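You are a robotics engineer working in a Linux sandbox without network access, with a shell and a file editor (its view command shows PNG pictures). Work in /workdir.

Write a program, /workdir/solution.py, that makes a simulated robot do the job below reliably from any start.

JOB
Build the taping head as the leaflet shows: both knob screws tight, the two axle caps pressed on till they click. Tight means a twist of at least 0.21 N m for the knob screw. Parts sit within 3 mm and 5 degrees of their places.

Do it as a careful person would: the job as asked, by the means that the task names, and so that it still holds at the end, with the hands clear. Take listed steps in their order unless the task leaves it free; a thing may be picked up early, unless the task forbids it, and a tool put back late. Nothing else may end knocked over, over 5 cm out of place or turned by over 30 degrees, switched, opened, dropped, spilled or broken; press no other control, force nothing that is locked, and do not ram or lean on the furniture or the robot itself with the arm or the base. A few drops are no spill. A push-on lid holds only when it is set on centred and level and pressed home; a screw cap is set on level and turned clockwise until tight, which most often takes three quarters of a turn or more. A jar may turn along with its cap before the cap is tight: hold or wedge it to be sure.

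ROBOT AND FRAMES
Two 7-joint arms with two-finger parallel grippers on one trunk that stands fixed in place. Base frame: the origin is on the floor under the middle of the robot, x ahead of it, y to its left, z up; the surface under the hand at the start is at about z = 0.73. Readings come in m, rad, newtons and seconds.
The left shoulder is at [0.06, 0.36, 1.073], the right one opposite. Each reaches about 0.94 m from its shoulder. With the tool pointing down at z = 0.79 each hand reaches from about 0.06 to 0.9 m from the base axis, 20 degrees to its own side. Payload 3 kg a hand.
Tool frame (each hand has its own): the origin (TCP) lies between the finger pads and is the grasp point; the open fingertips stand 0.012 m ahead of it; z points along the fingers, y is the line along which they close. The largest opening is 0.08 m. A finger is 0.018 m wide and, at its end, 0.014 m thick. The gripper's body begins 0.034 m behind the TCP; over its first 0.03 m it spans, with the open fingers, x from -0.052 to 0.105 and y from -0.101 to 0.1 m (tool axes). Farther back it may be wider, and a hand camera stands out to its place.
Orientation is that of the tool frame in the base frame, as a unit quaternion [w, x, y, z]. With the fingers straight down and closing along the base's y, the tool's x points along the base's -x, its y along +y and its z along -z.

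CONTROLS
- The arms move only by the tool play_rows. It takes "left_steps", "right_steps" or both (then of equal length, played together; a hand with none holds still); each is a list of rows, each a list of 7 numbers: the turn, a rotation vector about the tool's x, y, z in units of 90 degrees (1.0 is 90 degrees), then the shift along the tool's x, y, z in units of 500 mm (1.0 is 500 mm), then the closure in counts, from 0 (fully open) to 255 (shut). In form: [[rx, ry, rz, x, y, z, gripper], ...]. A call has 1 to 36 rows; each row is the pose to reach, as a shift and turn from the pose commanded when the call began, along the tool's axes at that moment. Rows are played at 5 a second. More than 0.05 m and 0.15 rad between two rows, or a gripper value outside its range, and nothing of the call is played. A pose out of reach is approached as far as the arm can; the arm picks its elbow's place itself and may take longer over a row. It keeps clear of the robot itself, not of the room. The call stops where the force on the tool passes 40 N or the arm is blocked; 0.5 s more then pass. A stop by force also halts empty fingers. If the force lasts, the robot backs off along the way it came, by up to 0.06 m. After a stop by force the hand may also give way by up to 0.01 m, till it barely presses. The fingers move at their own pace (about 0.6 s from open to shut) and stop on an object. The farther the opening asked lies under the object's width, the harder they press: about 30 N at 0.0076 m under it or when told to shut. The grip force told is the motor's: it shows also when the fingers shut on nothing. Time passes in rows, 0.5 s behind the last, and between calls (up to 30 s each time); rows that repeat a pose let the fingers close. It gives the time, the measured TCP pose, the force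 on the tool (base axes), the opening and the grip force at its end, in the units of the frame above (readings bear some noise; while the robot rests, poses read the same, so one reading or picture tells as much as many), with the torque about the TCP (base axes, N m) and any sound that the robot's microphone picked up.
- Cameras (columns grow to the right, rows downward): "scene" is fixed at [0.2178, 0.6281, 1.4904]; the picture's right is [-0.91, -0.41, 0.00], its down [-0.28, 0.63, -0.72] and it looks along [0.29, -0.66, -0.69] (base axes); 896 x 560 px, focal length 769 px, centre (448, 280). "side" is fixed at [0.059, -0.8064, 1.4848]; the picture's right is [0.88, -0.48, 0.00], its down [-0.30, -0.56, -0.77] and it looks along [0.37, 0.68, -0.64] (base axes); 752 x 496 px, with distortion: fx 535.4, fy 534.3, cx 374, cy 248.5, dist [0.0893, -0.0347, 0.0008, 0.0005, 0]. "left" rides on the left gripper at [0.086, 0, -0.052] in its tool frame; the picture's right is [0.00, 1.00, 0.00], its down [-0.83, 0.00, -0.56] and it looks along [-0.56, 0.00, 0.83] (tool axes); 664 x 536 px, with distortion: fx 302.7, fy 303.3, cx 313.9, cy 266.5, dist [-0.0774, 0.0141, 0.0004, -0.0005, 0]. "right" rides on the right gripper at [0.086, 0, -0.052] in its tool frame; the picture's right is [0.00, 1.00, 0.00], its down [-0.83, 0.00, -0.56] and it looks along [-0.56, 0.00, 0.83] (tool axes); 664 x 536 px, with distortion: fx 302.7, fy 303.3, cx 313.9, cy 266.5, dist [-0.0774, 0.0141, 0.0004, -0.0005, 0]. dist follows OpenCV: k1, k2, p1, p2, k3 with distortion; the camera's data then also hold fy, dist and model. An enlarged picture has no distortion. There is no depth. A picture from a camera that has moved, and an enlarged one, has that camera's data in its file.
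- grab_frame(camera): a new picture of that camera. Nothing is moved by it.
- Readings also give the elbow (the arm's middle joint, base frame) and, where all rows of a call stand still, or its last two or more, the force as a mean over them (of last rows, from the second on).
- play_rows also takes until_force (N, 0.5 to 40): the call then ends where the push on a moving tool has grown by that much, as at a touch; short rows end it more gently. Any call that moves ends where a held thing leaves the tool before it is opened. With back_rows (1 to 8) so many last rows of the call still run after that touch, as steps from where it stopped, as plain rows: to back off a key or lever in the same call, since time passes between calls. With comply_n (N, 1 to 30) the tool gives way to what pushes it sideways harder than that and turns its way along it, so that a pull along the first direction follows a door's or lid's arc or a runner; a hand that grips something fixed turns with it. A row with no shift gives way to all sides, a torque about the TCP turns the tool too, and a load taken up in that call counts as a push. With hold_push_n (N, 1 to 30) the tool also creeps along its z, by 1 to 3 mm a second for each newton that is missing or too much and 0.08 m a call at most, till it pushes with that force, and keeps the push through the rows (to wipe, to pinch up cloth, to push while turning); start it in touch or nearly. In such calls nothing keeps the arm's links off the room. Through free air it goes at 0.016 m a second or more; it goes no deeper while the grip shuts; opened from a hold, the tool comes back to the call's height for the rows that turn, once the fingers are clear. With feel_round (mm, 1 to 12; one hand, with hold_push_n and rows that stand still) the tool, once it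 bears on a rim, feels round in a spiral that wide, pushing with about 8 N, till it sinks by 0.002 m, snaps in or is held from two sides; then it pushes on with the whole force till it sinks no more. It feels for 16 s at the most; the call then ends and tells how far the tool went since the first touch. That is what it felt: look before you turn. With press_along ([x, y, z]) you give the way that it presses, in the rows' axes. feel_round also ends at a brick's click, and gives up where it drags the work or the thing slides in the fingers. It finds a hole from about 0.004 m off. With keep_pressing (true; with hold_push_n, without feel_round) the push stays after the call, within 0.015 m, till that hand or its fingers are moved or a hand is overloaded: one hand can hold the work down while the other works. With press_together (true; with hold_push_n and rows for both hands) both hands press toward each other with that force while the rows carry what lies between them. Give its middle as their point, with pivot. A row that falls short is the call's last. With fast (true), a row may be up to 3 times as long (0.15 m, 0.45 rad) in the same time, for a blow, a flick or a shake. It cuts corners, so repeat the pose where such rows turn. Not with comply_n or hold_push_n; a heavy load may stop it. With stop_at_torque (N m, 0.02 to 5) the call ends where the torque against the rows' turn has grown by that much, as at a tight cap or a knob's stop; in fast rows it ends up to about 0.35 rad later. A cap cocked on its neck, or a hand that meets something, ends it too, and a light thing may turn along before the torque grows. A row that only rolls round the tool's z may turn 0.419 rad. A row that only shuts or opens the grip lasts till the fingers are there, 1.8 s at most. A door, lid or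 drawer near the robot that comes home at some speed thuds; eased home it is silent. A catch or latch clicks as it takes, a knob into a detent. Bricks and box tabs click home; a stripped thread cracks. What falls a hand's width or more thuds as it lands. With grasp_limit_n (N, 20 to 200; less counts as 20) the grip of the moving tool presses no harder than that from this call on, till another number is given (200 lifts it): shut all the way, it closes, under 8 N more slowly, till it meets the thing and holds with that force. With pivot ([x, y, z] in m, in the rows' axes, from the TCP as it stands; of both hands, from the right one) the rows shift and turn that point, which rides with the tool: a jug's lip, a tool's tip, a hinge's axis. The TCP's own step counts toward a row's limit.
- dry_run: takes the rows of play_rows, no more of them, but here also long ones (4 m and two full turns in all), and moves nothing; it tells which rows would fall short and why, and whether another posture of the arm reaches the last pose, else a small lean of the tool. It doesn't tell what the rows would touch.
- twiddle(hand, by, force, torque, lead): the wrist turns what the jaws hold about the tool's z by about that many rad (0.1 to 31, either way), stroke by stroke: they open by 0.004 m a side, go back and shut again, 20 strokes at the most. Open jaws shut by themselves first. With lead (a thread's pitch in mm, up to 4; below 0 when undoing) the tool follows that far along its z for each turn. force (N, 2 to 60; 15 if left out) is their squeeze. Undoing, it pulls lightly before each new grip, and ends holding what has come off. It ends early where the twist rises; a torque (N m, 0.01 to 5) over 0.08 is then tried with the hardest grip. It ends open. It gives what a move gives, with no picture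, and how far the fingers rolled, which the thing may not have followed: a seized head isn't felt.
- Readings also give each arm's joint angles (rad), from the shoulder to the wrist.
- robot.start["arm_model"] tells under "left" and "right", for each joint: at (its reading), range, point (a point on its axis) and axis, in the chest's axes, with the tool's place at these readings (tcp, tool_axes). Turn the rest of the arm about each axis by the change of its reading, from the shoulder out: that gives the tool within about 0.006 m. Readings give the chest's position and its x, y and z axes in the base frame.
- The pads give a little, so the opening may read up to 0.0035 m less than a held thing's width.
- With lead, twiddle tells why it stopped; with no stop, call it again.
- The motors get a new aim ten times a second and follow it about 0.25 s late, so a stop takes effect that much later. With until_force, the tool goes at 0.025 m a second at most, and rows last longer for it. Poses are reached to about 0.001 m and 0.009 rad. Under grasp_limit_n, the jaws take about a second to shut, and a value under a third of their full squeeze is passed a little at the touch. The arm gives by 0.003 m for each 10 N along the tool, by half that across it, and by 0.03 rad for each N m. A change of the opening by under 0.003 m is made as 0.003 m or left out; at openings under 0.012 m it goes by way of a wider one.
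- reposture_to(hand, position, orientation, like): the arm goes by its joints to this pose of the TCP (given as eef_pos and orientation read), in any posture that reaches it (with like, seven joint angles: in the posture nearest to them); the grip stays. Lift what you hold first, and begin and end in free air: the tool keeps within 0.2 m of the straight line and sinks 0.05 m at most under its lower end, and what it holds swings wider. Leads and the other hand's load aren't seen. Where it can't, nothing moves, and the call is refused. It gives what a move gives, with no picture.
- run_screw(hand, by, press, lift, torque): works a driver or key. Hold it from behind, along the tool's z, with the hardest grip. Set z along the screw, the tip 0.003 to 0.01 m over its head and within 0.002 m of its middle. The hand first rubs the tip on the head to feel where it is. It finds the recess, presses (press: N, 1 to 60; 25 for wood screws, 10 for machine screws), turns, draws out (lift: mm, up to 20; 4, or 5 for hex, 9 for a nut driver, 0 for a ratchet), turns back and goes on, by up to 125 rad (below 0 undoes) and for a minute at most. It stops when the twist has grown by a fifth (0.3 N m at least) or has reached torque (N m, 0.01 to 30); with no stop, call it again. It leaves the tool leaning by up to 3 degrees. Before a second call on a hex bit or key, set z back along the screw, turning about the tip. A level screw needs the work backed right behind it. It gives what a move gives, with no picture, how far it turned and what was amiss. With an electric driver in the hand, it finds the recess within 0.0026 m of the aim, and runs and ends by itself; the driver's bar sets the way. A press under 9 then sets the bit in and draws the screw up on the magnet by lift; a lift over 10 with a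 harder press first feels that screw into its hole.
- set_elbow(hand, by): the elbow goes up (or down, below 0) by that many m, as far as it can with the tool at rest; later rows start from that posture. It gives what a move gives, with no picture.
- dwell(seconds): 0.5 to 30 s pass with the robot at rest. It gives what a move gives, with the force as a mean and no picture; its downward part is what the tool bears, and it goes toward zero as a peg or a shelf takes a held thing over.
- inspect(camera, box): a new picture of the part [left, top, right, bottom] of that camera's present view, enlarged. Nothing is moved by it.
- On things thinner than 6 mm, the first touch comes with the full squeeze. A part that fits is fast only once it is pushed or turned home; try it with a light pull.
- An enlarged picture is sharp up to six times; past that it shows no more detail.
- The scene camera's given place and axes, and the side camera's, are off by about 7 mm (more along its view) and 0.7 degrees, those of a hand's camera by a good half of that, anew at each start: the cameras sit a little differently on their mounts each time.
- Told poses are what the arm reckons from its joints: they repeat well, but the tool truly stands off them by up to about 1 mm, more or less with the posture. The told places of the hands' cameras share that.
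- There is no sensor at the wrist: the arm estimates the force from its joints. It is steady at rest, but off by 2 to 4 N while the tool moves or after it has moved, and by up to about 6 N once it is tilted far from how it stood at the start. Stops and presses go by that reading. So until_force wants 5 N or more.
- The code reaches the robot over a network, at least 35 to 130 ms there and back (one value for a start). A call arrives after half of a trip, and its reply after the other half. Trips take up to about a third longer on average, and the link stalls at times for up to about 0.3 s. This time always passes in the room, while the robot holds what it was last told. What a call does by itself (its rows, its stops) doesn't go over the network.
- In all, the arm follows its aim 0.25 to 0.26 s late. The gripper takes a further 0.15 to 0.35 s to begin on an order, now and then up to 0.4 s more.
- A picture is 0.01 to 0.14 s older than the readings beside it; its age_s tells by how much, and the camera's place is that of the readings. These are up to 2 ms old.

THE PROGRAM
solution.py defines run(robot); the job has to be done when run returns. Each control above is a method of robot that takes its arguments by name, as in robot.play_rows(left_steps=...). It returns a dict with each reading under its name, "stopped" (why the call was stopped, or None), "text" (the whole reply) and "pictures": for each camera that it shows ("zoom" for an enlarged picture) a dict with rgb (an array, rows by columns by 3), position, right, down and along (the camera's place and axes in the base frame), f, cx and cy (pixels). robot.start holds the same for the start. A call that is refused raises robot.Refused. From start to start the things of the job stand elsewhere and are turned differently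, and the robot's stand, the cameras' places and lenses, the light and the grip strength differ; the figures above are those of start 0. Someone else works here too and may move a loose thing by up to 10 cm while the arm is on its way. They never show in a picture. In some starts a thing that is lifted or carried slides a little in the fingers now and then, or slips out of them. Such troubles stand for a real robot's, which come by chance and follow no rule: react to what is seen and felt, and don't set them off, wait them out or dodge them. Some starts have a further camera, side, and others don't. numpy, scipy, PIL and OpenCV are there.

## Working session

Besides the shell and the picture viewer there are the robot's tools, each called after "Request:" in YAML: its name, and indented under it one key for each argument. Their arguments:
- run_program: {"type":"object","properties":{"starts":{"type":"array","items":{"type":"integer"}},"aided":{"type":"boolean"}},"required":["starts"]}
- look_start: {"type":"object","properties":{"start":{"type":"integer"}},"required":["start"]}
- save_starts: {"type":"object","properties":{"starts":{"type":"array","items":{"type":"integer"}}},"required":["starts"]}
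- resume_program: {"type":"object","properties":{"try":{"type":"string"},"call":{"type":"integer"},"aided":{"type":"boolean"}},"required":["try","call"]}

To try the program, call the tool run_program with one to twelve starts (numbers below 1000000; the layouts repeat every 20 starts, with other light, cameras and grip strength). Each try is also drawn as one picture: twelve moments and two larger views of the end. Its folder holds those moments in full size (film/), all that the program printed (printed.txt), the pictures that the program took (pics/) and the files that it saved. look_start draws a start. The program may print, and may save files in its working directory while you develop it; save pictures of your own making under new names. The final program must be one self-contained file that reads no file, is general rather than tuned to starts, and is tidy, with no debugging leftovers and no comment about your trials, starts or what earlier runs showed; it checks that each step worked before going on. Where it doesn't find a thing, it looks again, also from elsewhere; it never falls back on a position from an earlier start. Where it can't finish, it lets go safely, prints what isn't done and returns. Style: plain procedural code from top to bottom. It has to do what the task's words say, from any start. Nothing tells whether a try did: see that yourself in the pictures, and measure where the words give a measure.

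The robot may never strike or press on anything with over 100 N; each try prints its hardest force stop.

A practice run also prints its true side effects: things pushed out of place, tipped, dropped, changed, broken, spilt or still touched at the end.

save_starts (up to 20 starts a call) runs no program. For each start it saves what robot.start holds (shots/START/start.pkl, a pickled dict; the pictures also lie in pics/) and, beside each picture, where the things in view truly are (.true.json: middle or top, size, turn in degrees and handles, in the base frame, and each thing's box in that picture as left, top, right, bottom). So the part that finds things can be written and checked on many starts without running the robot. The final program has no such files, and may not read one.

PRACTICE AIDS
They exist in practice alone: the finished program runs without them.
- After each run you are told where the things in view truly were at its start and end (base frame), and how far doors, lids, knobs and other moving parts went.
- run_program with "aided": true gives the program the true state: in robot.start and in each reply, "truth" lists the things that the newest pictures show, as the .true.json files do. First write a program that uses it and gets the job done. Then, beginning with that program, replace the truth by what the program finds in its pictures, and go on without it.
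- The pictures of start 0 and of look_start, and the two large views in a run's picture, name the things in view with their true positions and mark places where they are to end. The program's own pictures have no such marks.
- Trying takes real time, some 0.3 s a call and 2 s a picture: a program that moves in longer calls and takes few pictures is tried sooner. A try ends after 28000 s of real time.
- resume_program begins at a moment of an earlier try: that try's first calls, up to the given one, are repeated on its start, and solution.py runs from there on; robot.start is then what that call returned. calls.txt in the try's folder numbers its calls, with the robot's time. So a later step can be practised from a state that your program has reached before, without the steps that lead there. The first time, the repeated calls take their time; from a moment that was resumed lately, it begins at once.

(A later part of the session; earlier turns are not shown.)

```bash
cd /workdir; cat src/40_plan.py src/50_search.py
```

```text
# ---------------------------------------------------------------- planning

# How each kind is held: the point that the pads' ends close on, and the height
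# on it that the fingertips have to stay above.
HOLDS = {"guide": ((0, 0, 51), 0), "wiper": ((0, 0, 51), 0), "press": ((0, 0, 44), 0), "sleeve": ((0, 0, 53), 0),
         "chute": ((0, 1.5, 51), 0), "plate": ((0, -2, 15), 8), "lower bush": ((0, 0, 12), 6.5),
         "upper bush": ((0, 0, 16), 10.5), "screw": ((0, 0, 27), 16), "cap": ((0, 0, 8), 2.5)}
JAW_PLAY = 0.012
ROUND = set(HOLDS) - {"chute", "plate"}
# The tilts, and heights over the table, at which a fallen thing may be let go to settle nearer to upright.
TIPPED = {"cap": [(25, 0), (105, 0), (105, 8)], "screw": [(65.5, 0), (100, 0), (100, 8)],
          "lower bush": [(50, 0), (50, 6), (118.5, 0), (125, 8)], "upper bush": [(100, 12)]}
SPINS = np.array([pose(rotation=turn("z", a * DEG)) for a in range(0, 360, 10)])


def opening_for(kind, grip):
    """How far the jaws open to pass round a thing."""
    points = carry(inv(grip), MODELS[kind]["skin"])
    in_the_way = (np.abs(points[:, 0]) < 0.011) & (points[:, 2] < 0.0115)
    return 2 * np.abs(points[in_the_way, 1]).max() + JAW_PLAY


def grips_for(kind, T, askew=False):
    """Tool poses, in a thing's frame, by which it can be taken as it stands or lies."""
    point, floor = HOLDS[kind]
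    depths, rocked = [0.006], np.eye(3)
    if upright(T) or kind == "plate":
        T, yaw, level = np.eye(4), 0.0, floor * MM
        turns = list(itertools.product((0,) if kind in ROUND else (0, 180), (0, 10, -10, 20, -20, 30, -30, 45, -45)))
        depths += [0.015] * (point[2] > 40)
    else:
        inverted = lean(T) < 20 * DEG
        yaw = heading(T[:3, 1]) - np.pi / 2 if inverted else heading(T[:3, 2])
        level = max(TABLE_Z, carry(T, MODELS[kind]["skin"])[:, 2].min()) + 2 * MM
        turns = list(itertools.product((0, 180), (-45, -35, -25, -15, 0, 15, 25, 35, 45)))
        if askew and not inverted:
            turns += itertools.product([a for a in range(0, 360, 15) if a % 180], (0, -20, 20, 40))
        if kind == "chute" and not inverted:
            rocked = Rotation.from_rotvec(-wrap(4 * heading(T[2])) / 4 * T[:3, 2]).as_matrix()
        elif kind == "lower bush":
            point = (0, 0, 3)
        elif kind == "upper bush" and inverted:
            point, level = (0, 0, 6), level + 4.5 * MM
    tools = [pose(carry(T, np.array(point) * MM), rocked @ pointing(yaw + a * DEG, tilt * DEG)) @ pose([0, 0, -depth])
             for a, tilt in turns for depth in depths if not tilt or depth == depths[0]]
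    grips = [inv(T) @ aloft(tool, hand_boxes(FULL_OPENING)[[0, 3]], level) for tool in tools]
    return [grip for grip in grips if opening_for(kind, grip) < FULL_OPENING]


def room_cost(tool, boxes, points):
    """What it costs to have the hand here: nothing in the clear, endless where it would touch."""
    points = points[norm(points[:, :2] - carry(tool, [0, 0, -0.14])[:2]) < 0.13 + 0.15 * np.sin(lean(tool))]
    room = min(clearance(raised(tool, 0.004), boxes[:6], points), clearance(tool, boxes[6:], points))
    return 0.012 / room - 0.6 if room > 0.003 else np.inf


def arm_cost(hand, tools):
    """What each of these tool poses costs the arm: little when easy, endless when it is out of the question."""
    roll = np.abs(yaw_of(hand, tools) - mid_yaw(hand, tools[:, :3, 3]))
    strain = np.maximum(0, (roll / DEG - 90) / 60)
    lifted = tools.copy()
    lifted[:, 2, 3] = np.maximum(tools[:, 2, 3], CLEAR_Z + 0.03)
    for span in (norm(wrist(hand, T) - SHOULDER[hand]) for T in (tools, lifted)):
        folded = np.interp(span, (0.11, 0.2, 0.24, 0.3), (1.11, 1.0, 0.35, 0))
        strain = np.max([strain, folded, (span - 0.62) / 0.085], axis=0)
    strain = np.maximum(strain, 1.1 - forearm_room(hand, tools) / 0.025)
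    crowding = np.maximum(0, 0.38 - norm(tools[:, :2, 3] - SHOULDER[OTHER[hand]][:2])) / 0.06
    misses = np.zeros(len(tools))
    for T in (T for whose, T in MISSES if whose == hand):
        apart = [norm(tools[:, :2, 3] - T[:2, 3]) / 0.03, norm(tools[:, :3, 2] - T[:3, 2]) / 0.2,
                 norm(tools[:, :3, 1] - T[:3, 1]) / 0.7]
        misses += np.exp(-np.square(apart).sum(0))
    cost = 2 * strain ** 2 + crowding ** 2 + 0.1 * roll + (lean(tools) / (30 * DEG)) ** 2 + 3 * misses
    return np.where((strain < 1.1) & (misses < 1.7), cost, np.inf)


def rated(kind, poses, grip, points):
    """For each hand, the poses of a thing at which this grip keeps off the points, the cheapest first."""
    poses = np.array(poses)
    if kind in ROUND and lean(poses[0]) < 20 * DEG:
        poses = (poses[:, None] @ SPINS).reshape(-1, 4, 4)
    boxes, tools = hand_boxes(opening_for(kind, grip)), poses @ grip
    shallow = norm(grip[:3, 3] - np.array(HOLDS[kind][0]) * MM) > 0.014
    flaw = 0.7 * shallow + 6 * abs(grip[2, 1]) * (kind in ROUND)
    costs = np.array([arm_cost(hand, tools) + flaw for hand in HANDS])
    costs[:, (tools[:, 2, 2] > -np.cos(67 * DEG)) | (lowest(tools, boxes[:6]) < TABLE_Z + MM)
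          | (lowest(tools, boxes[6:]) < TABLE_Z + 0.006)] = np.inf
    for i in np.nonzero(costs.min(0) < np.inf)[0]:
        costs[:, i] += room_cost(tools[i], boxes, points)
    return {hand: [(cost[i], poses[i]) for i in np.argsort(cost) if cost[i] < np.inf]
            for hand, cost in zip(HANDS, costs)}


def options(kind, starts, goals, others, straight=False):
    """Ways to take a thing from a start to a goal, as (hand, grip, rated starts, rated goals)."""
    ways, points = [], obstacles(others)
    for grip in grips_for(kind, starts[0], askew=abs(tilt_of(goals[0]) - tilt_of(starts[0])) < 10):
        if straight and lean(grip) > DEG:
            continue
        if len(starts) > len(goals) and not any(rated(kind, goals, grip, points).values()):
            continue
        takes = rated(kind, starts, grip, points)
        if any(takes.values()):
            puts = rated(kind, goals, grip, points)
            ways += [(hand, grip, takes[hand], puts[hand]) for hand in HANDS if takes[hand] and puts[hand]]
    return ways


def unlike(choices):
    """The choices that differ clearly from the first."""
    first = choices[0][1]
    return [(cost, T) for cost, T in choices
            if norm(T[:3, 3] - first[:3, 3]) > 0.02 or norm(untwist(inv(first) @ T)[3:]) > 25 * DEG]


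def visit(kind, T, grip):
    """The tool's way down to a thing at T and up again with it."""
    over = aloft(T @ grip, boxes_round(opening_for(kind, grip), kind, grip))
    return [over, T @ grip, over]


def aspects(thing):
    """A thing's pose, and the other way to read it if it lies and both its ends are alike."""
    T, height = thing["T"], MODELS[thing["kind"]]["height"]
    flip = pose(height * UP, turn("x" if thing["kind"] in ROUND else "y", np.pi))
    return [T] if upright(T) or height < 0.05 else [T, T @ flip]


def choose(robot, candidates, goals, straight=False):
    """The easiest way within reach to take one of the things to a goal: thing, hand and tool pose."""
    ways = [(thing, *way) for thing in candidates if goals for T in aspects(thing)
            for way in options(thing["kind"], [T], goals, without(thing), straight)]
    for _ in range(60):
        ways = [way for way in ways if way[3] and way[4]]
        if not ways:
            break
        ways.sort(key=lambda w: w[3][0][0] + w[4][0][0] + 0.3 * is_parked(w[1]))
        thing, hand, grip, takes, puts = ways[0]
        make_room(robot, hand)
        fetch, bring = (visit(thing["kind"], choices[0][1], grip) for choices in (takes, puts))
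        if not in_reach(robot, hand, fetch):
            takes[:] = unlike(takes)
        elif not in_reach(robot, hand, fetch + bring):
            puts[:] = unlike(puts)
        else:
            thing["T"] = takes[0][1]
            return thing, hand, thing["T"] @ grip
    return None


def as_it_rests(thing):
    """The tilt, of those at which its kind rests on the table, that is nearest to the thing's own."""
    return min((rest[0] for rest in RESTS[thing["kind"]]), key=lambda tilt: abs(tilt - tilt_of(thing["T"])))


def free_spots():
    """Roomy spots on the table, some for each hand and some for both."""
    grid = np.array(list(itertools.product(*(np.arange(a, b, 0.02) for a, b in TABLE["area"].T))))
    room = cKDTree(obstacles(THINGS)[::3, :2]).query(grid)[0]
    grid, room = grid[room > 0.045], room[room > 0.045]
    awkward = [np.maximum(0, np.abs(norm(grid - SHOULDER[hand][:2]) - 0.52) - 0.08) for hand in HANDS]
    spots = []
    for effort in (*awkward, np.maximum(*awkward)):
        wanted = len(spots) + 3
        for spot in grid[np.argsort(effort - np.minimum(room, 0.2))]:
            if len(spots) < wanted and all(norm(spot - other) > 0.08 for other in spots):
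                spots.append(spot)
    return spots


def free_places(thing, tilt):
    """Poses in which a thing may be put down on the table with this tilt."""
    kind = thing["kind"]
    spin = -heading(-thing["T"][2]) / DEG if kind == "chute" and tilt else 0
    yaws = [0] if kind in ROUND and abs(tilt - 90) > 70 else range(0, 360, 30)
    bounds = np.array([[MODELS[kind]["skin"].min(0), MODELS[kind]["skin"].max(0)]])
    points = obstacles(without(thing))
    poses = [resting(kind, tilt, spot, yaw * DEG, spin) for spot in free_spots() for yaw in yaws]
    return [T for T in poses if clearance(T, bounds, points) > 0.015]


def stopovers(thing, tilt, goals):
    """Free places from which a thing is easily taken on to a goal."""
    places = free_places(thing, tilt)
    ways = options(thing["kind"], places, goals, without(thing)) if places and goals else []
    if not ways:
        return []
    totals, poses = map(np.array, zip(*((cost + puts[0][0], T) for _, _, takes, puts in ways for cost, T in takes)))
    alike = slice(2 if thing["kind"] in ROUND else 0, 4)
    easy = poses[totals < totals.min() + 1.5][:, :, alike]
    return [place for place in places if np.abs(easy - place[:, alike]).max((1, 2)).min() < 1e-6]


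def stages(thing, goals):
    """Places that bring a part nearer to its goal, the best first, each with the thing that they lie on."""
    kind, tilt = thing["kind"], as_it_rests(thing)
    stands = block_holes() if kind == "screw" else stopovers(thing, 0, goals)
    yield stands, things("block")[0] if kind == "screw" else None
    if upright(thing["T"]):
        return
    yield stopovers(thing, tilt, stands), None
    for lesser, height in TIPPED.get(kind, ()):
        if lesser < tilt - 10:
            tipped = [raised(T, height * MM) for T in free_places(thing, lesser)]
            yield tipped, None
            yield stopovers(thing, tilt, tipped[::2]), None


def is_on_frame(thing):
    return (np.abs(carry(inv(head()["T"]), middle(thing))[:2]) < [0.125, 0.075]).all()


def next_move(robot, kind, seat):
    """What to do next to get a part of this kind on its seat.

    That is the move itself where it can be made. Else the part is stood up or
    taken to a better place first, or freed from the pins or from a neighbour.
    Gives thing, hand, tool pose, the goals and the thing that they lie on.
    """
    goals = [head()["T"] @ seat]
    parts = sorted(things(kind), key=lambda thing: tilt_of(thing["T"]))
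    plan = choose(robot, [thing for thing in parts if kind != "screw" or upright(thing["T"])], goals, kind == "screw")
    if plan:
        return *plan, goals, head()
    for thing in parts:
        for places, host in stages(thing, goals):
            plan = choose(robot, [thing], places)
            if plan:
                return *plan, places, host
    strays = [thing for thing in parts if is_on_frame(thing)]
    if strays and tip_frame(robot):
        look_for(robot, strays)
        return next_move(robot, kind, seat)
    for thing in parts:
        for blocker in blockers(thing):
            places = free_places(blocker, as_it_rests(blocker))
            places = [T for T in places if norm(T[:2, 3] - thing["T"][:2, 3]) > 0.14]
            plan = choose(robot, [blocker], places)
            if plan:
                return *plan, places, None
    raise Trouble(f"no way was found to take the {NAMES[kind]} to its place")


def cost_to_take(thing, points):
    takes = (rated(thing["kind"], [thing["T"]], grip, points) for grip in grips_for(thing["kind"], thing["T"], True))
    return min((choices[0][0] for take in takes for choices in take.values() if choices), default=np.inf)


def blockers(thing):
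    """The loose neighbours of a thing, first those without which it could be taken."""
    def distance(neighbour):
        return norm(skin_of(neighbour)[:, :2] - middle(thing)[:2]).min()

    near = [other for other in without(thing) if other["kind"] in HOLDS and distance(other) < 0.11
            and not (other["kind"] == "screw" and upright(other["T"]))]
    return sorted(near, key=lambda other: (cost_to_take(thing, obstacles(without(thing, other))), distance(other)))


# --------------------------------------------------------------- searching

KIT = {"block": 1, "plate": 1, "press": 1, "wiper": 1, "chute": 1, "sleeve": 2, "guide": 3,
       "upper bush": 1, "lower bush": 1, "screw": 2, "cap": 2}
LOOKOUTS = [(0.44, 0.40), (0.66, 0.38), (0.66, 0.12), (0.42, 0.10)]
LOOKOUT_Z = TABLE_Z + 0.295
SURVEY_YAWS = (0, -50 * DEG, 40 * DEG)


def measure_thing(view, thing, reach=4):
    """Measures a thing that stands or lies about where it was. Tells whether it is there."""
    kind, others = thing["kind"], without(thing)
    fair, good = (0.55, 0.7) if kind in ("head", "plate", "block") else (0.7, 0.82)
    rocking = 4 if lean(thing["T"]) > 2 * DEG else 0.1
    freedom = (5, 5, 2, 0.2, 0.2, 3) if kind == "head" else (5, 5, 0.5, rocking, rocking, 8)
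    T, share = fit(kind, thing["T"], [view], freedom, reach, others)
    if share < good:
        starts = [pose([x, y, 0]) @ thing["T"] for x, y in itertools.product((0, -0.005, 0.005), repeat=2)]
        beside, better = clearest(fit(kind, start, [view], freedom, 3, others) for start in starts)
        if better >= good:
            T, share = beside, better
    if share >= fair:
        thing["T"] = T
    return share >= fair


def is_there(robot, hand, thing, reach=4):
    return measure_thing(look(robot, hand, skin_of(thing)), thing, reach)


def measure_grip(robot, hand):
    """Sees whether the held thing has slid or turned in the fingers, and by how much."""
    arm = ARMS[hand]
    thing = arm["held"]
    kind, T, axes = thing["kind"], thing["T"], arm["tool"][:3, :3]
    views = [look(robot, hand, skin_of(thing))]
    T, share = fit(kind, T, views, (0.3, 0.3, 0.3, 0.2, 0.2, 0.2), 1, (), axes)
    if share < 0.9:
        starts = [raised(T, -drop) for drop in (0, 0.005, 0.01, 0.015)]
        for freedom in ((1, 0.3, 4, 0.3, 0.5, 0.3), (3, 0.5, 4, 1, 8, 1)):
            moved, better = clearest(fit(kind, start, views, freedom, 3, (), axes) for start in starts)
            if better > max(0.6, share + 0.08):
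                T, share = moved, better
    if share > 0.6:
        arm["grip"] = inv(T) @ arm["tool"]
        follow()


def shows(view, thing):
    """Whether most of a thing ought to be seen in a view."""
    return covered(skin_of(thing), view, without(thing)).mean() < 0.4


def gone(views, spot, least):
    """The things round a spot that should show in the views and have less support; nudged ones are noted anew."""
    lost = []
    for thing in without(*things("easel"), *things("block")):
        if thing.get("sure") or norm(skin_of(thing)[:, :2] - spot[:2]).min() > 0.22:
            continue
        seeing = [view for view in views if shows(view, thing)]
        if not seeing:
            continue
        T, share = fit(thing["kind"], thing["T"], seeing, (3, 3, 0.5, 0.1, 0.1, 3), 3, without(thing))
        if share < least:
            lost.append(thing)
        elif share > 0.65 and norm((T - thing["T"])[:3, 3]) > 0.003:
            thing["T"] = T
    return lost


def survey(robot, yaw):
    """Pictures of the whole table from both hands."""
    views = []
    for hand in HANDS:
        make_room(robot, hand)
        for x, y in LOOKOUTS:
            lookout = pose([x, SIDE[hand] * y - 0.04, 1.0], pointing(SIDE[hand] * yaw, 15 * DEG))
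            if travel(robot, hand, aloft(lookout, boxes_of(hand), LOOKOUT_Z)):
                views.append(look(robot, hand))
    return views


def free_hand(point):
    """The empty hand that is best placed to look at a point."""
    empty = [hand for hand in HANDS if not ARMS[hand]["held"]]
    return min(empty, key=lambda hand: norm(point - SHOULDER[hand]) + 0.15 * is_parked(hand))


def views_round(robot, hand, point, turns, points=None):
    """Pictures from over a point, with the hand turned and tilted in these ways."""
    make_room(robot, hand)
    out = (point - SHOULDER[hand])[:2]
    over = np.r_[SHOULDER[hand][:2] + unit(out) * np.clip(norm(out), 0.33, 0.68), TABLE_Z + 0.25]
    boxes, solids = boxes_of(hand), obstacles(things("easel"))
    for yaw, tilt in turns:
        T = pose(over, pointing(mid_yaw(hand, over) + SIDE[hand] * yaw * DEG, tilt * DEG))
        if clearance(T, boxes, solids) < 0.02:
            T = aloft(T, boxes, LOOKOUT_Z)
        if travel(robot, hand, T):
            yield look(robot, hand, points)


def confirmed(robot, candidates, count, certain):
    """Up to so many of the candidates; those that score less than certain are looked at closely first."""
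    chosen, doubts = [], 0
    for thing in candidates:
        if len(chosen) == count or doubts == count + 5:
            break
        if any(norm(middle(thing) - middle(other)) < 0.015 for other in without(*things("head")) + chosen):
            continue
        if thing["score"] < certain:
            doubts += 1
            spot = middle(thing)
            views = views_round(robot, free_hand(spot), spot, [(0, 0), (90, 0)], skin_of(thing))
            if not any(measure_thing(view, thing, 5) for view in views):
                continue
        chosen.append(thing)
    return chosen


def trace(robot, thing, views, area):
    """Finds a lost thing in the views; where it does not show, they are added to from all over the table."""
    for yaw in (*SURVEY_YAWS, None):
        for found in confirmed(robot, find(thing["kind"], views, THINGS, area, True) if views else [], 1, np.inf):
            thing.update(sure=norm(middle(found) - middle(thing)) < 0.005, T=found["T"])
            return
        if yaw and thing["kind"] != "plate" and tip_frame(robot):
            views.clear()
        if yaw is not None:
            views += survey(robot, yaw)
            area = TABLE_AREA
    raise Trouble(f"the {NAMES[thing['kind']]} was not found again")


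def look_for(robot, lost):
    """Finds things again, and any that they have knocked rather than only hidden."""
    spot = middle(lost[0])
    THINGS[:] = without(*lost)
    views = list(views_round(robot, free_hand(spot), spot, [(100, 5), (0, 5), (-100, 5)]))
    knocked = gone(views, spot, 0.5)
    THINGS[:] = without(*knocked)
    for k, thing in enumerate(lost + knocked):
        if k < len(lost) or any(shows(view, thing) for view in views):
            trace(robot, thing, views, spot[:2] + [[-0.24], [0.24]] if len(views) <= 3 else TABLE_AREA)
        THINGS.append(thing)


def set_cameras(robot):
    """Calibrates both hand cameras on the bare frame."""
    turns = [(130, 0), (65, -12), (0, 15), (-60, 0), (-120, 0)]
    for hand in reversed(HANDS):
        for _ in range(3):
            views = list(views_round(robot, hand, middle(head()), turns, skin_of(head())))
            if calibrate(hand, head(), views) < 0.5 * MM:
                break
            ARMS[hand]["mount"] = CAMERA_ON_TOOL
            look_for(robot, [head()])
        else:
            raise Trouble("the cameras could not be calibrated")


def missing():
    return [kind for kind, count in {"head": 1, "easel": 1, **KIT}.items() if len(things(kind)) < count]


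def take_stock(robot):
    """Finds the frame, the easel and all the parts."""
    views = []
    for yaw in SURVEY_YAWS:
        views += survey(robot, yaw)
        if not things("easel"):
            THINGS.extend(find_easel(views))
        if not things("head"):
            THINGS.extend(find("head", views, THINGS)[:1])
            if not things("head"):
                continue
            set_cameras(robot)
        for kind, count in KIT.items():
            if len(things(kind)) < count:
                candidates = find(kind, views, THINGS, fallen=yaw != 0)
                THINGS.extend(confirmed(robot, candidates, count - len(things(kind)), 1.15))
        if not missing():
            easel = skin_of(things("easel")[0])
            near, far, centre = obstacles(THINGS)[:, 0].min() + 0.03, easel[:, 0].min(), easel[:, 1].mean()
            TABLE["area"] = np.array([[near, centre - 0.54], [far + 0.02, centre + 0.54]])
            return
    raise Trouble(f"the {NAMES[missing()[0]]} was not found")
```

```bash
cd /workdir; cat src/60_handle.py src/70_job.py
```

```text
# ---------------------------------------------------------------- handling

def rise(robot, hand):
    """Lifts the hand straight up; an arm too folded or too stretched for that takes it up at a slant."""
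    start = ARMS[hand]["tool"]
    top = aloft(start, boxes_of(hand))
    if fell_short(play(robot, hand, between(start, top, 0.012), rest=3)) and off_by(hand, top) > 0.01:
        out = (start[:3, 3] - SHOULDER[hand]) * [1, 1, 0]
        move(robot, hand, pose(0.05 * np.sign(0.5 - norm(out)) * unit(out)) @ top, rest=3)


def let_go(robot, hand):
    """Opens the jaws and lifts the hand clear."""
    arm = ARMS[hand]
    opening = arm["opening"]
    if arm["held"]:
        opening = max(opening, opening_for(arm["held"]["kind"], arm["grip"]))
    arm["held"] = None
    set_jaws(robot, hand, opening)
    rise(robot, hand)


def holds(hand):
    """Whether the thing that was taken still keeps the jaws apart."""
    arm = ARMS[hand]
    return bool(arm["held"]) and arm["opening"] > 0.005


def grasp(robot, hand, thing, grip):
    """Lowers the open jaws round a thing and shuts them. Tells whether they hold it."""
    arm = ARMS[hand]
    move(robot, hand, aloft(thing["T"] @ grip, boxes_of(hand), skin_of(thing)[:, 2].max() + 0.006), rest=1)
    feel(robot, hand, thing["T"] @ grip, rest=1)
    if off_by(hand, thing["T"] @ grip) > 0.003:
        return False
    grip = inv(thing["T"]) @ arm["tool"]
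    set_jaws(robot, hand, 0)
    centre = carry(inv(grip), np.array(HOLDS[thing["kind"]][0]) * MM)
    arm["held"], arm["grip"] = thing, grip @ pose([0, centre[1], 0])
    excess = arm["opening"] + JAW_PLAY - opening_for(thing["kind"], arm["grip"])
    return holds(hand) and excess < 0.007 and (excess > -0.007 or not upright(thing["T"]))


def take(robot, hand, thing, grip):
    """Takes a thing by the planned grip and lifts it. Tells whether it is in the hand."""
    tool = thing["T"] @ grip
    set_jaws(robot, hand, opening_for(thing["kind"], grip))
    if not travel(robot, hand, aloft(tool, boxes_of(hand))):
        MISSES.append((hand, tool))
        return False
    lost = gone([look(robot, hand)], middle(thing), 0.25)
    if not lost and is_there(robot, hand, thing):
        over = aloft(thing["T"] @ grip, boxes_of(hand), skin_of(thing)[:, 2].max() + 0.01)
        stopped = move(robot, hand, over, rest=3)["stopped"]
        view = look(robot, hand, skin_of(thing))
        if not stopped and (measure_thing(view, thing, 2) or not shows(view, thing)) and grasp(robot, hand, thing, grip):
            rise(robot, hand)
            if holds(hand):
                return True
        let_go(robot, hand)
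    look_for(robot, lost or [thing])
    if thing.get("sure") and not lost:
        MISSES.append((hand, tool))
    return False


def best_seat(robot, hand, base, seats):
    """The seat, turned as suits the arm, at which the held thing can be put down."""
    arm = ARMS[hand]
    make_room(robot, hand)
    points = obstacles(without(arm["held"]))
    choices = rated(arm["held"]["kind"], [base @ seat for seat in seats], arm["grip"], points)[hand] if seats else []
    for _ in range(12):
        if not choices:
            break
        if in_reach(robot, hand, visit(arm["held"]["kind"], choices[0][1], arm["grip"])):
            return inv(base) @ choices[0][1]
        choices = unlike(choices)
    return None


def sight(robot, hand, seat, grip):
    """Measures the head with the empty hand from where the plate, which hides it, is to be put on."""
    if travel(robot, hand, raised(head()["T"] @ seat @ grip, 0.07)) and is_there(robot, hand, head()):
        move(robot, hand, raised(head()["T"] @ seat @ grip, 0.05), rest=3)
        if is_there(robot, hand, head()):
            return True
    look_for(robot, [head()])
    return False


def line_up(robot, hand, host, seat):
    """Brings the held thing to just over its seat, measuring both on the way. Gives the goal, or None.

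    A host that does not show from here is looked at with the other hand, which then does for the next try.
    """
    arm, thing = ARMS[hand], ARMS[hand]["held"]
    goal = host["T"] @ seat if host else seat
    if not travel(robot, hand, aloft(goal @ arm["grip"], boxes_of(hand))):
        return None
    mouth = TABLE_Z + MM * {"head": PIN_TOP, "block": BLOCK_TOP, None: 6}[host and host["kind"]]
    just_seen = host and host.pop("sure", False)
    for margin in (0.009, 0.004):
        if not holds(hand):
            return None
        measure_grip(robot, hand)
        if host and thing["kind"] != "plate":
            if not is_there(robot, hand, host) and not just_seen:
                rise(robot, hand)
                look_for(robot, [host])
                return None
            goal = host["T"] @ seat
        lowest_point = carry(goal, MODELS[thing["kind"]]["skin"])[:, 2].min()
        over = goal @ pose((mouth + margin - lowest_point) * goal[2, :3]) @ arm["grip"]
        move(robot, hand, over, rest=3)
    return goal if holds(hand) and off_by(hand, over) < 0.004 else None


def relative(places, host):
    return [inv(host["T"]) @ place for place in places] if host else places


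def lower(robot, hand, goal, hole):
    """Lowers the held thing to the goal, feeling round for the hole if it meets a rim. Tells whether it is there."""
    arm, thing = ARMS[hand], ARMS[hand]["held"]
    out_of_reach = fell_short(feel(robot, hand, goal @ arm["grip"], rest=1))
    for attempt in range(3):
        short = thing["T"][2, 3] - goal[2, 3]
        if not hole or not holds(hand) or out_of_reach or short < 0.003:
            break
        if attempt == 0:
            feel(robot, hand, raised(arm["tool"], -short), 12, rest=1)
        else:
            play(robot, hand, [arm["tool"]], rest=9, hold_push_n=12, feel_round=3,
                 press_along=(-UP @ arm["tool"][:3, :3]).tolist())
    return holds(hand) and thing["T"][2, 3] < goal[2, 3] + (0.003 if hole else 0.015)


def put(robot, hand, host, seats):
    """Brings the held thing to one of the seats, on the host or else on the table. Gives its pose, or None."""
    for _ in range(3):
        seat = best_seat(robot, hand, host["T"] if host else np.eye(4), seats) if holds(hand) else None
        if seat is None:
            break
        goal = line_up(robot, hand, host, seat)
        if goal is None:
            continue
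        if lower(robot, hand, goal, bool(host)):
            return goal
        if holds(hand):
            rise(robot, hand)
            if host and ARMS[hand]["held"]["kind"] == "plate":
                look_for(robot, [host])
    return None


def leave(robot, hand, place):
    """Lets the held thing go at its place, or after it has slipped out, and sees where it is."""
    thing = ARMS[hand]["held"]
    let_go(robot, hand)
    if place is not None:
        thing["T"] = place
    if place is None or abs(tilt_of(place) - as_it_rests(thing)) > 3 or not is_there(robot, hand, thing, 8):
        look_for(robot, [thing])


def set_aside(robot, hand):
    """Puts down what the hand holds, wherever there is room; if the arm can get nowhere, right where it is."""
    thing, place = ARMS[hand]["held"], None
    for block in things("block") if thing["kind"] == "screw" else []:
        place = put(robot, hand, block, relative(block_holes(), block))
    for tilt, *_ in sorted(RESTS[thing["kind"]], key=lambda rest: abs(rest[0] - tilt_of(thing["T"]))):
        if place is None and holds(hand):
            place = put(robot, hand, None, free_places(thing, tilt))
    if place is None and holds(hand):
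        feel(robot, hand, raised(ARMS[hand]["tool"], TABLE_Z - skin_of(thing)[:, 2].min()))
    leave(robot, hand, place)


def tip_frame(robot):
    """Tips the frame by a pin, to each side in turn, so that a part that has fallen in slides off the deck.

    Tells whether that could be tried.
    """
    if not things("head") or is_covered() or any(map(holds, HANDS)) or head().get("tips") == 6:
        return False
    head()["tips"] = head().get("tips", 0) + 1
    pin, side = (CHUTE_PINS[1], 1) if head()["tips"] % 2 else (GUIDE_PINS[1], -1)
    edge = head()["T"] @ pose([0, side * 0.063, 0.002])
    arc = np.array([edge @ pose(rotation=turn("x", -side * a * DEG)) @ inv(edge) for a in range(0, 28, 3)])
    ways = [arc @ head()["T"] @ pose(np.array([*pin, PIN_TOP - 2]) * MM, pointing(yaw * DEG)) for yaw in (90, -90)]
    points = obstacles(without(head()))
    ways = [way for way in ways if all(room_cost(tool, hand_boxes(0.02), points) < np.inf for tool in way)]
    for hand, way in sorted(itertools.product(HANDS, ways), key=lambda choice: arm_cost(*choice).max()):
        make_room(robot, hand)
        set_jaws(robot, hand, 0.02)
        if in_reach(robot, hand, [raised(way[0], 0.05), way[0], way[-1]]) and travel(robot, hand, raised(way[0], 0.05)):
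            if not feel(robot, hand, way[0], rest=1)["stopped"]:
                set_jaws(robot, hand, 0)
                play(robot, hand, list(way), rest=6)
                play(robot, hand, list(way[::-1]), rest=2)
                set_jaws(robot, hand, 0.02)
            rise(robot, hand)
            if not is_there(robot, hand, head(), 8):
                look_for(robot, [head()])
            break
    return True


# ----------------------------------------------------------------- the job

# The leaflet's steps: the part, its seat on the frame, and how far over that the hand stops.
STEPS = [("lower bush", (*PRESS_PIN, 12.7), 42), ("press", (*PRESS_PIN, 17.7), 1),
         ("upper bush", (*PRESS_PIN, 61.7), 3), *[("guide", (*pin, 12.7), 1) for pin in GUIDE_PINS],
         ("wiper", (*WIPER_PIN, 12.7), 1), ("chute", (-2, -46, 12.3), 1),
         *[("sleeve", (*post, 12.5), 1) for post in POSTS], ("plate", (0, 0, 80.3), 0.5),
         *[("screw", (*post, 73.4), 4) for post in POSTS],
         *[("cap", (*pin, 86), 4) for pin in (PRESS_PIN, WIPER_PIN)]]
TORQUE, LEAST_TORQUE, PITCH = 0.34, 0.25, 1.25


def tighten(robot, hand):
    """Turns the screw in until the twist has twice come up. Tells whether it did."""
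    tight = 0
    for _ in range(8):
        why = read_arms(robot.twiddle(hand=hand, by=2 if tight else 31, torque=TORQUE, lead=PITCH))["stopped"] or ""
        slipped = re.search(r"about ([0-9.]+) N m", why)
        tight += "torque asked for" in why or bool(slipped) and float(slipped[1]) > LEAST_TORQUE
        if tight == 2:
            return True
    return False


def click_on(robot, hand):
    """Presses the cap down. Tells whether it was heard to snap on."""
    feel(robot, hand, raised(ARMS[hand]["tool"], -0.014), 28)
    return any("snap" in sound or "click" in sound for sound in SOUNDS)


FASTENERS = {"screw": tighten, "cap": click_on}


def gap_over(robot, hand, thing, seat):
    """How far over its seat the picture shows the part, or None if it is not there."""
    thing["T"] = head()["T"] @ seat
    is_there(robot, hand, head())
    thing["T"] = place = head()["T"] @ seat
    heights = np.arange(0, (PIN_TOP + 4) * MM - seat[2, 3], 0.004)
    for some in (heights[:1], heights):
        view = look(robot, hand, np.vstack([skin_of(thing), skin_of(thing) + some[-1] * UP]))
        T, share = clearest(fit(thing["kind"], raised(place, height), [view], (0.7, 0.7, 3, 0.5, 0.5, 1), 2.5,
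                                without(thing)) for height in some)
        if share > (0.8 if some is not heights else 0.6):
            return T[2, 3] - place[2, 3]
    return None


def finish(robot, hand, thing, grip, seat, stop):
    """Fastens a part that has been lowered on to the head, lets go and checks it. Tells whether it is on."""
    kind = thing["kind"]
    seat = seat @ pose(rotation=turn("z", heading((inv(head()["T"]) @ thing["T"])[:, 0]) * (kind in ROUND)))
    fast = kind not in FASTENERS
    for attempt in range(3):
        if holds(hand) and kind in FASTENERS:
            fast = FASTENERS[kind](robot, hand) or (kind == "cap" and attempt > 0)
        let_go(robot, hand)
        gap = gap_over(robot, hand, thing, seat)
        if gap is None:
            return False
        if fast and gap < max(0.002, stop - 0.004):
            return True
        thing["T"] = head()["T"] @ raised(seat, gap)
        set_jaws(robot, hand, opening_for(kind, grip))
        if grasp(robot, hand, thing, grip) and kind not in FASTENERS:
            feel(robot, hand, head()["T"] @ raised(seat, stop) @ ARMS[hand]["grip"], 20)
    let_go(robot, hand)
    raise Trouble(f"the {NAMES[kind]} does not go home")


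def fit_part(robot, kind, place, stop):
    """One step of the leaflet."""
    seat = pose(np.array(place) * MM)
    for _ in range(10):
        thing, hand, tool, goals, host = next_move(robot, kind, raised(seat, stop * MM))
        grip, seats = inv(thing["T"]) @ tool, relative(goals, host)
        if kind == "plate" and host and not sight(robot, hand, seat, grip):
            continue
        if not take(robot, hand, thing, grip):
            continue
        SOUNDS.clear()
        place = put(robot, hand, host, seats)
        over_seat = host is head() and norm((inv(head()["T"] @ seat) @ thing["T"])[:2, 3]) < 0.01
        if place is None and holds(hand):
            set_aside(robot, hand)
        elif not over_seat:
            leave(robot, hand, place)
        elif finish(robot, hand, thing, grip, seat, stop * MM):
            MODELS["head"] = joined(MODELS["head"], MODELS[kind], seat[:3, 3])
            THINGS[:] = without(thing)
            for other in THINGS:
                other["sure"] = False
            return
        else:
            look_for(robot, [thing])
    raise Trouble(f"the {NAMES[kind]} could not be fitted")


def fetch_early(robot):
    """Moves away the small parts that would be shut in once the head has been built up."""
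    built = MODELS["head"]
    for kind, place, _ in STEPS:
        built = joined(built, MODELS[kind], np.array(place) * MM)
    points = np.vstack([carry(head()["T"], built["skin"]), obstacles(things("easel") + things("block"))])
    for thing in 2 * (things("cap") + things("screw")):
        if not (thing["kind"] == "screw" and upright(thing["T"])) and cost_to_take(thing, points) > 4:
            plan = choose(robot, [thing], free_places(thing, as_it_rests(thing)))
            if plan and take(robot, plan[1], thing, inv(thing["T"]) @ plan[2]):
                set_aside(robot, plan[1])


def withdraw(robot, hand):
    """Gets the hand empty and out of the way."""
    try:
        if holds(hand):
            set_aside(robot, hand)
        park(robot, hand)
    except (Trouble, robot.Refused) as trouble:
        print(f"The {hand} hand is not clear: {trouble}")


def run(robot):
    set_up(robot)
    done = 0
    try:
        take_stock(robot)
        fetch_early(robot)
        for step in STEPS:
            fit_part(robot, *step)
            done += 1
    except (Trouble, robot.Refused) as trouble:
        print(f"Stopped: {trouble}.")
        print("Not fitted:", ", ".join(NAMES[kind] for kind, _, _ in STEPS[done:]))
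    for hand in HANDS:
        withdraw(robot, hand)
```

```bash
cd /workdir/dev; cat t29.py; cat t33.py; cat t8.py; cat w.py; ls ../runs | tail -14
```

```text
from h import *
core.in_reach=lambda *a:True; core.make_room=lambda *a:None; core.is_parked=lambda *a:0
run,kind=sys.argv[1:3]
restore(run,99)
print('easel',skin_of(things('easel')[0]).min(0),skin_of(things('easel')[0]).max(0),TABLE)
im=np.full((700,700,3),255,np.uint8)
def px(p): return int(350-(p[1]+0.0)*550),int(650-(p[0]-0.1)*550)
for t in THINGS:
    for p in skin_of(t): cv2.circle(im,px(p),1,(0,0,255) if t['kind']==kind else (int(min(255,(p[2]-0.73)*1500)),100,0),-1)
cv2.imwrite(f'/workdir/dev/m_{run}.png',im[150:650])
for t in things(kind):
    print(kind,middle(t),'tilt',tilt_of(t['T']),'axis',t['T'][:3,2],'x',t['T'][:3,0],'cost',cost_to_take(t,obstacles(without(t))), 'alone',cost_to_take(t,obstacles(things('easel')+things('head'))))
    print(' blockers',[(b['kind'],middle(b),cost_to_take(t,obstacles(without(t,b))),cost_to_take(b,obstacles(without(b)))) for b in blockers(t)])
from h import *
core.in_reach=lambda *a:True; core.make_room=lambda *a:None; core.is_parked=lambda *a:0; core.tip_frame=lambda *a:False
run,kind,step=sys.argv[1:4]
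restore(run,99)
k,place,stop=STEPS[int(step)]; out=[]; t0=time.time()
for i in range(6):
    try: t,h,tool,goals,host=next_move(None,k,raised(pose(np.array(place)*MM),stop*MM))
    except Trouble: out.append('NO WAY'); break
    grip=inv(t['T'])@tool; c,g=rated(t['kind'],goals,grip,obstacles(without(t)))[h][0]
    out.append(f"{t['kind']} {h} lean{lean(tool)/DEG:.0f} yaw{heading(tool[:2,1])/DEG-90:.0f} skew{grip[2,1]:.2f} -> {g[:3,3]} t{tilt_of(g):.0f}")
    if host is head(): break
    t['T']=g if host else resting(t['kind'],as_it_rests({'kind':t['kind'],'T':g}),g[:3,3],0) if abs(tilt_of(g)-as_it_rests({'kind':t['kind'],'T':g}))>3 else g
print(run,*out,round(time.time()-t0),sep=' | ')
from h import *
core.in_reach=lambda *a:True; core.make_room=lambda *a:None; core.is_parked=lambda *a:0
def start(s):
    THINGS[:]=pickle.load(open(f'things_{s}.pkl','rb')); MODELS['head']=MODELS['frame']
    THINGS[0]['kind']='head'
    e=skin_of(things('easel')[0]); TABLE['area']=np.array([[obstacles(THINGS)[:,0].min()+0.03,e[:,1].mean()-0.54],[e[:,0].min()+0.02,e[:,1].mean()+0.54]])
def mount(t,S):
    MODELS['head']=joined(MODELS['head'],MODELS[t['kind']],S[:3,3]); THINGS[:]=without(t)
def sim(s,until=99):
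    t0=time.time(); out=[]
    for k,place,drop in STEPS[:until]:
        S=pose(np.array(place)*MM)
        for i in range(6):
            try: t,h,tool,goals,host=next_move(None,k,raised(S,drop*MM))
            except Trouble: out.append(k.upper()+'!!'); mount(things(k)[0],S); break
            grip=inv(t['T'])@tool; c,g=rated(t['kind'],goals,grip,obstacles(without(t)))[h][0]
            c0=room_cost(tool,hand_boxes(opening_for(t['kind'],grip)),obstacles(without(t)))+arm_cost(h,tool[None])[0]
            d=f"{t['kind']} {h[0]} {c0:.1f}+{c:.1f} t{lean(tool)/DEG:.0f}/{lean(g@grip)/DEG:.0f}"
            if abs(grip[2,1])>0.01: d+=f' skew{np.arcsin(abs(grip[2,1]))/DEG:.0f}'
            if host is head():
                if c+c0>2.5: out.append(d)
                mount(t,S); break
            if host is None: out.append(d+f"->{g[:2,3]}")
            elif c+c0>5.5: out.append(d)
            t['T']=g
        else: out.append(k+' LOOP'); mount(things(k)[0],S)
    print(s,'; '.join(out),f'{time.time()-t0:.0f}s',flush=True)
if __name__=='__main__':
    for s in sys.argv[1].split(','): start(s); sim(s)

# ---- development wrapper
import pickle, time, sys, functools, traceback, os
np.set_printoptions(precision=4, suppress=True, linewidth=200)
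DEV = {"calls": 0, "t": 0, "depth": 0, "pics": 0, "truth": []}
RESUME = None
STOP_AFTER = None
MAX_CALLS = 900
KINDS = {'head frame':'head','spacer sleeve':'sleeve','guide roller':'guide','wiper roller':'wiper','press roller':'press','flanged bush':'bush','tape chute':'chute','cover plate':'plate','knob screw':'screw','axle cap':'cap'}
_print = print
_log = open("log.txt", "w")
def say(*a):
    _print(f"[{DEV['calls']} {DEV['t']:.0f}s]" + " " * DEV["depth"], *a, file=_log, flush=True)
class Proxy:
    def __init__(self, robot):
        self.r, self.start, self.Refused = robot, robot.start, robot.Refused
    def __getattr__(self, name):
        def call(**k):
            DEV["calls"] += 1
            if DEV["calls"] > MAX_CALLS: raise RuntimeError("too many calls")
            try: reply = getattr(self.r, name)(**k)
            except self.r.Refused as e:
                say("REFUSED", name, str(e)[:300]); raise
            DEV["t"] = reply.get("time", DEV["t"])
            if name in ("inspect", "grab_frame"): DEV["pic"] = list(reply["pictures"].values())[0]
            if reply.get("truth"): DEV["truth"] = reply["truth"]
            lines = [l for l in reply["text"].split("\n") if l and not l.startswith(("stops so far", "left_", "right_", "chest", "time", "left joints", "right joints"))]
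            h = k.get("hand") or ("left" if "left_steps" in k else "right")
            if name == "dry_run":
                if "every row is in reach" not in reply["text"]: say("dry", h, reply["text"][:160].replace("\n", " "))
            elif name not in ("inspect", "grab_frame") and (name != "play_rows" or reply["stopped"] or len(k) > 1 or "ound" in reply["text"] or "out of reach" in reply["text"] or "hear" in reply["text"]):
                say(name, {a: b for a, b in k.items() if not a.endswith("steps")}, "|", " / ".join(lines)[:600], "| F", reply[h + "_wrist_force"], "M", reply[h + "_moment"], "gap", reply[h + "_finger_gap"], "z", reply[h + "_eef_pos"][2])
            return reply
        return call
def brief(a):
    if isinstance(a, dict) and "kind" in a: return f"{a['kind']}@{middle(a).round(3)}"
    if isinstance(a, np.ndarray) and a.shape == (4, 4): return f"{a[:3,3].round(4)}y{heading(a[:2,1])/DEG-90:.0f}t{lean(a)/DEG:.1f}"
    if isinstance(a, (list, tuple)): return "(" + ", ".join(brief(x) for x in a[:5]) + ")"
    if isinstance(a, dict): return "{}"
    if isinstance(a, Proxy): return ""
    return str(a)
def traced(name, enter=True):
    f = globals()[name]
    def g(*a, **k):
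        if enter: say(">", name, *[brief(x) for x in a])
        DEV["depth"] += 1; t0 = time.process_time()
        try: r = f(*a, **k)
        finally: DEV["depth"] -= 1
        say("<", name, "=", brief(r), f"cpu{time.process_time()-t0:.1f}")
        return r
    globals()[name] = g
_fit = fit
def overlay(view, kind, T, others, name):
    im = np.clip(view["image"][:, :, ::-1], 0, 255).astype(np.uint8).copy()
    e = visible_edges(kind, T, view, others)
    for u, v in project(view, carry(T, e[:, :3])): cv2.circle(im, (int(u * 16), int(v * 16)), 14, (255, 0, 255), -1, cv2.LINE_AA, 4)
    cv2.imwrite(name, im, [cv2.IMWRITE_JPEG_QUALITY, 80])
    return len(e)
def fit(kind, start, views, freedom, reach, others=(), axes=np.eye(3)):
    T, share = _fit(kind, start, views, freedom, reach, others, axes)
    who = sys._getframe(1).f_code.co_name
    if who not in ("<genexpr>", "<listcomp>", "measure_grip", "calibrate", "find", "find_easel") and (who != "gone" or share < 0.55) or who == "<genexpr>" and sys._getframe(4).f_code.co_name == "gap_over" and start[2, 3] < sys._getframe(4).f_locals["place"][2, 3] + 1e-4:
        m = MODELS[kind]["middle"]
        d = (carry(T, m) - carry(start, m)) @ axes / MM
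        r = Rotation.from_matrix(axes.T @ T[:3, :3] @ start[:3, :3].T @ axes).as_rotvec() / DEG
        n = overlay(views[0], kind, T, others, f"o{DEV['calls']:04d}_{kind.replace(' ', '')}.jpg")
        say(f"fit {who.replace('<genexpr>', 'seated')} {kind} share {share:.2f} n{n} d{d.round(1)} r{r.round(1)}")
    return T, share
for _n in ("take", "put", "look_for", "set_aside", "leave", "take_stock", "tighten", "click_on", "tip_frame"): traced(_n)
for _n in ("next_move", "calibrate", "gap_over", "finish", "line_up", "grasp", "confirmed"): traced(_n, False)
DROPS = {}
_clearest = clearest
def clearest(fits):
    r = _clearest(fits)
    if sys._getframe(1).f_code.co_name == "measure_thing": say(f"  MULTI {r[1]:.2f} d{((r[0][:3,3]-sys._getframe(1).f_locals['thing']['T'][:3,3])/MM).round(1)}")
    return r
_measure_grip = measure_grip
def measure_grip(robot, hand):
    arm = ARMS[hand]; thing = arm["held"]; before = thing["T"]; m = MODELS[thing["kind"]]["middle"]
    _measure_grip(robot, hand)
    axes = arm["tool"][:3, :3]
    d = (carry(thing["T"], m) - carry(before, m)) @ axes / MM
    r = Rotation.from_matrix(axes.T @ thing["T"][:3, :3] @ before[:3, :3].T @ axes).as_rotvec() / DEG
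    near = [t for t in DEV["truth"] if norm(np.array(t["centre"]) - middle(thing)) < 0.03 and KINDS[t["name"]] in thing["kind"]]
    tr = f"TRUE d{((np.array(near[0]['centre']) - middle(thing)) @ axes / MM).round(1)} tilt {near[0]['tilt']} vs {tilt_of(thing['T']):.1f}" if near else ""
    share = support(thing["kind"], thing["T"], [DEV["view"]])
    n = overlay(DEV["view"], thing["kind"], thing["T"], (), f"o{DEV['calls']:04d}_{thing['kind'].replace(' ', '')}.jpg")
    say(f"fit grip {thing['kind']} share {share:.2f} n{n} d{d.round(1)} r{r.round(1)}", tr)
_look = look
def look(*a, **k):
    DEV["view"] = _look(*a, **k); return DEV["view"]
_take = take
def take(robot, hand, thing, grip):
    r = _take(robot, hand, thing, grip)
    drop = DROPS.pop(DEV.get("step"), None) if r else None
    if isinstance(drop, float):
        arm = ARMS[hand]; make_room(robot, hand)
        goal = head()["T"] @ pose(np.array(STEPS[DEV["step"]][1]) * MM)
        T = arm["tool"].copy(); T[:2, 3] += drop * (goal[:2, 3] - thing["T"][:2, 3])
        way = between(arm["tool"], T, 0.03); rows = rows_for(hand, way + [T] * 3)
        for row in rows[-5:]: row[6] = max(0, int(255 * (1 - (arm["opening"] + 0.02) / 0.08)))
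        read_arms(robot.play_rows(**{hand + "_steps": rows[-36:]})); arm["closure"] = rows[-1][6]
        say("FORCED DROP", thing["kind"]); let_go(robot, hand); look_for(robot, [thing]); return False
    if drop:
        arm = ARMS[hand]; tilt, height = drop
        T = arm["tool"] @ pose(rotation=turn("y", tilt * DEG))
        move(robot, hand, aloft(T, boxes_of(hand)))
        T = raised(T, TABLE_Z + height - lowest(T, boxes_of(hand)))
        feel(robot, hand, T)
        say("FORCED DROP", thing["kind"]); set_jaws(robot, hand, arm["opening"] + 0.02); let_go(robot, hand); look_for(robot, [thing]); return False
    return r
OFFSETS = {}
_line_up = line_up
def line_up(robot, hand, host, seat):
    goal = _line_up(robot, hand, host, seat)
    if goal is not None: say("residual", ((ARMS[hand]["held"]["T"][:3, 3] - goal[:3, 3]) / MM).round(1))
    o = OFFSETS.pop(DEV.get("step"), None) if goal is not None and host is head() else None
    if o:
        S = pose([o[0] * MM, o[1] * MM, 0]); move(robot, hand, S @ ARMS[hand]["tool"], rest=3); goal = S @ goal; say("OFFSET", o)
    return goal
_lower = lower
def lower(robot, hand, goal, hole):
    r = _lower(robot, hand, goal, hole); say("lowered", r, ((ARMS[hand]["held"]["T"][:3, 3] - goal[:3, 3]) / MM).round(1)); return r
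_travel = travel
def travel(robot, hand, target):
    r = _travel(robot, hand, target)
    if not r: say("travel FAILED", hand, brief(target), "at", brief(ARMS[hand]["tool"]))
    return r
_find = find
def find(kind, *a, **k):
    r = _find(kind, *a, **k)
    if DEV.get("step") is not None:
        pickle.dump((kind, [{q: v[q] for q in v if q != "hsv"} for v in a[0][:3]], a[1:], ARMS, MODELS["head"], DEV["truth"]), open(f"find{DEV['calls']}.pkl", "wb"))
    say("find", kind, [f"{middle(t).round(3)} {t['share']:.2f}/{t['score']:.2f} t{tilt_of(t['T']):.0f}" for t in r[:5]])
    if DEV.get("step") is not None: say("   truly", [(t["centre"], t["tilt"]) for t in DEV["truth"] if KINDS[t["name"]] in kind])
    return r
_fit_part = fit_part
def fit_part(robot, kind, place, drop):
    i = STEPS.index((kind, place, drop))
    if RESUME and i < RESUME[1]: return
    if STOP_AFTER is not None and i > STOP_AFTER: return
    pickle.dump((ARMS, THINGS, TABLE, MODELS["head"], DEV["calls"]), open(f"state{i}.pkl", "wb"))
    say(f"===== step {i} {kind}"); DEV["step"] = i
    try: _fit_part(robot, kind, place, drop)
    except Trouble:
        pickle.dump((ARMS, THINGS, TABLE, MODELS["head"], DEV["calls"]), open("state99.pkl", "wb")); raise
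_run, _set_up, _take_stock = run, set_up, take_stock
def set_up(robot):
    if not RESUME: return _set_up(robot)
    a, t, tb, MODELS["head"], DEV["calls"] = pickle.load(open(f"/workdir/runs/{RESUME[0]}/state{RESUME[1]}.pkl", "rb"))
    ARMS.update(a); THINGS[:] = t; TABLE.update(tb)
_fetch_early = fetch_early
def fetch_early(robot):
    if not RESUME: _fetch_early(robot)
def take_stock(robot):
    if not RESUME: _take_stock(robot)
def run(robot):
    try: _run(Proxy(robot))
    except Exception:
        say(traceback.format_exc()); _print(traceback.format_exc()[-700:])
    say("end")
DROPSETS = []
_su = set_up
def set_up(robot):
    if DROPSETS:
        DROPS.update(DROPSETS[int(sum(robot.start["left_joint angles"]) * 1000) % len(DROPSETS)]); say("DROPS", DROPS)
    _su(robot)
RANDOM_DROPS = 0
_su2 = set_up
def set_up(robot):
    if RANDOM_DROPS:
        g = np.random.default_rng(int(robot.start["pictures"]["left"]["rgb"].sum()) % 100000)
        steps = set(g.choice(15, RANDOM_DROPS, replace=False).tolist()) | ({10} if g.random() < 0.5 else set())
        for i in steps: DROPS[i] = float(round(g.uniform(0.2, 0.9), 2)) if g.random() < 0.55 or i == 10 else (float(g.choice([0, 0, 15, -15])), round(g.uniform(0.03, 0.13), 3))
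        say("DROPS", DROPS)
    _su2(robot)
025_start123
025_start124
026_start125
026_start126
026_start127
026_start128
026_start129
026_start130
026_start131
026_start132
026_start133
026_start134
026_start135
026_start142
```

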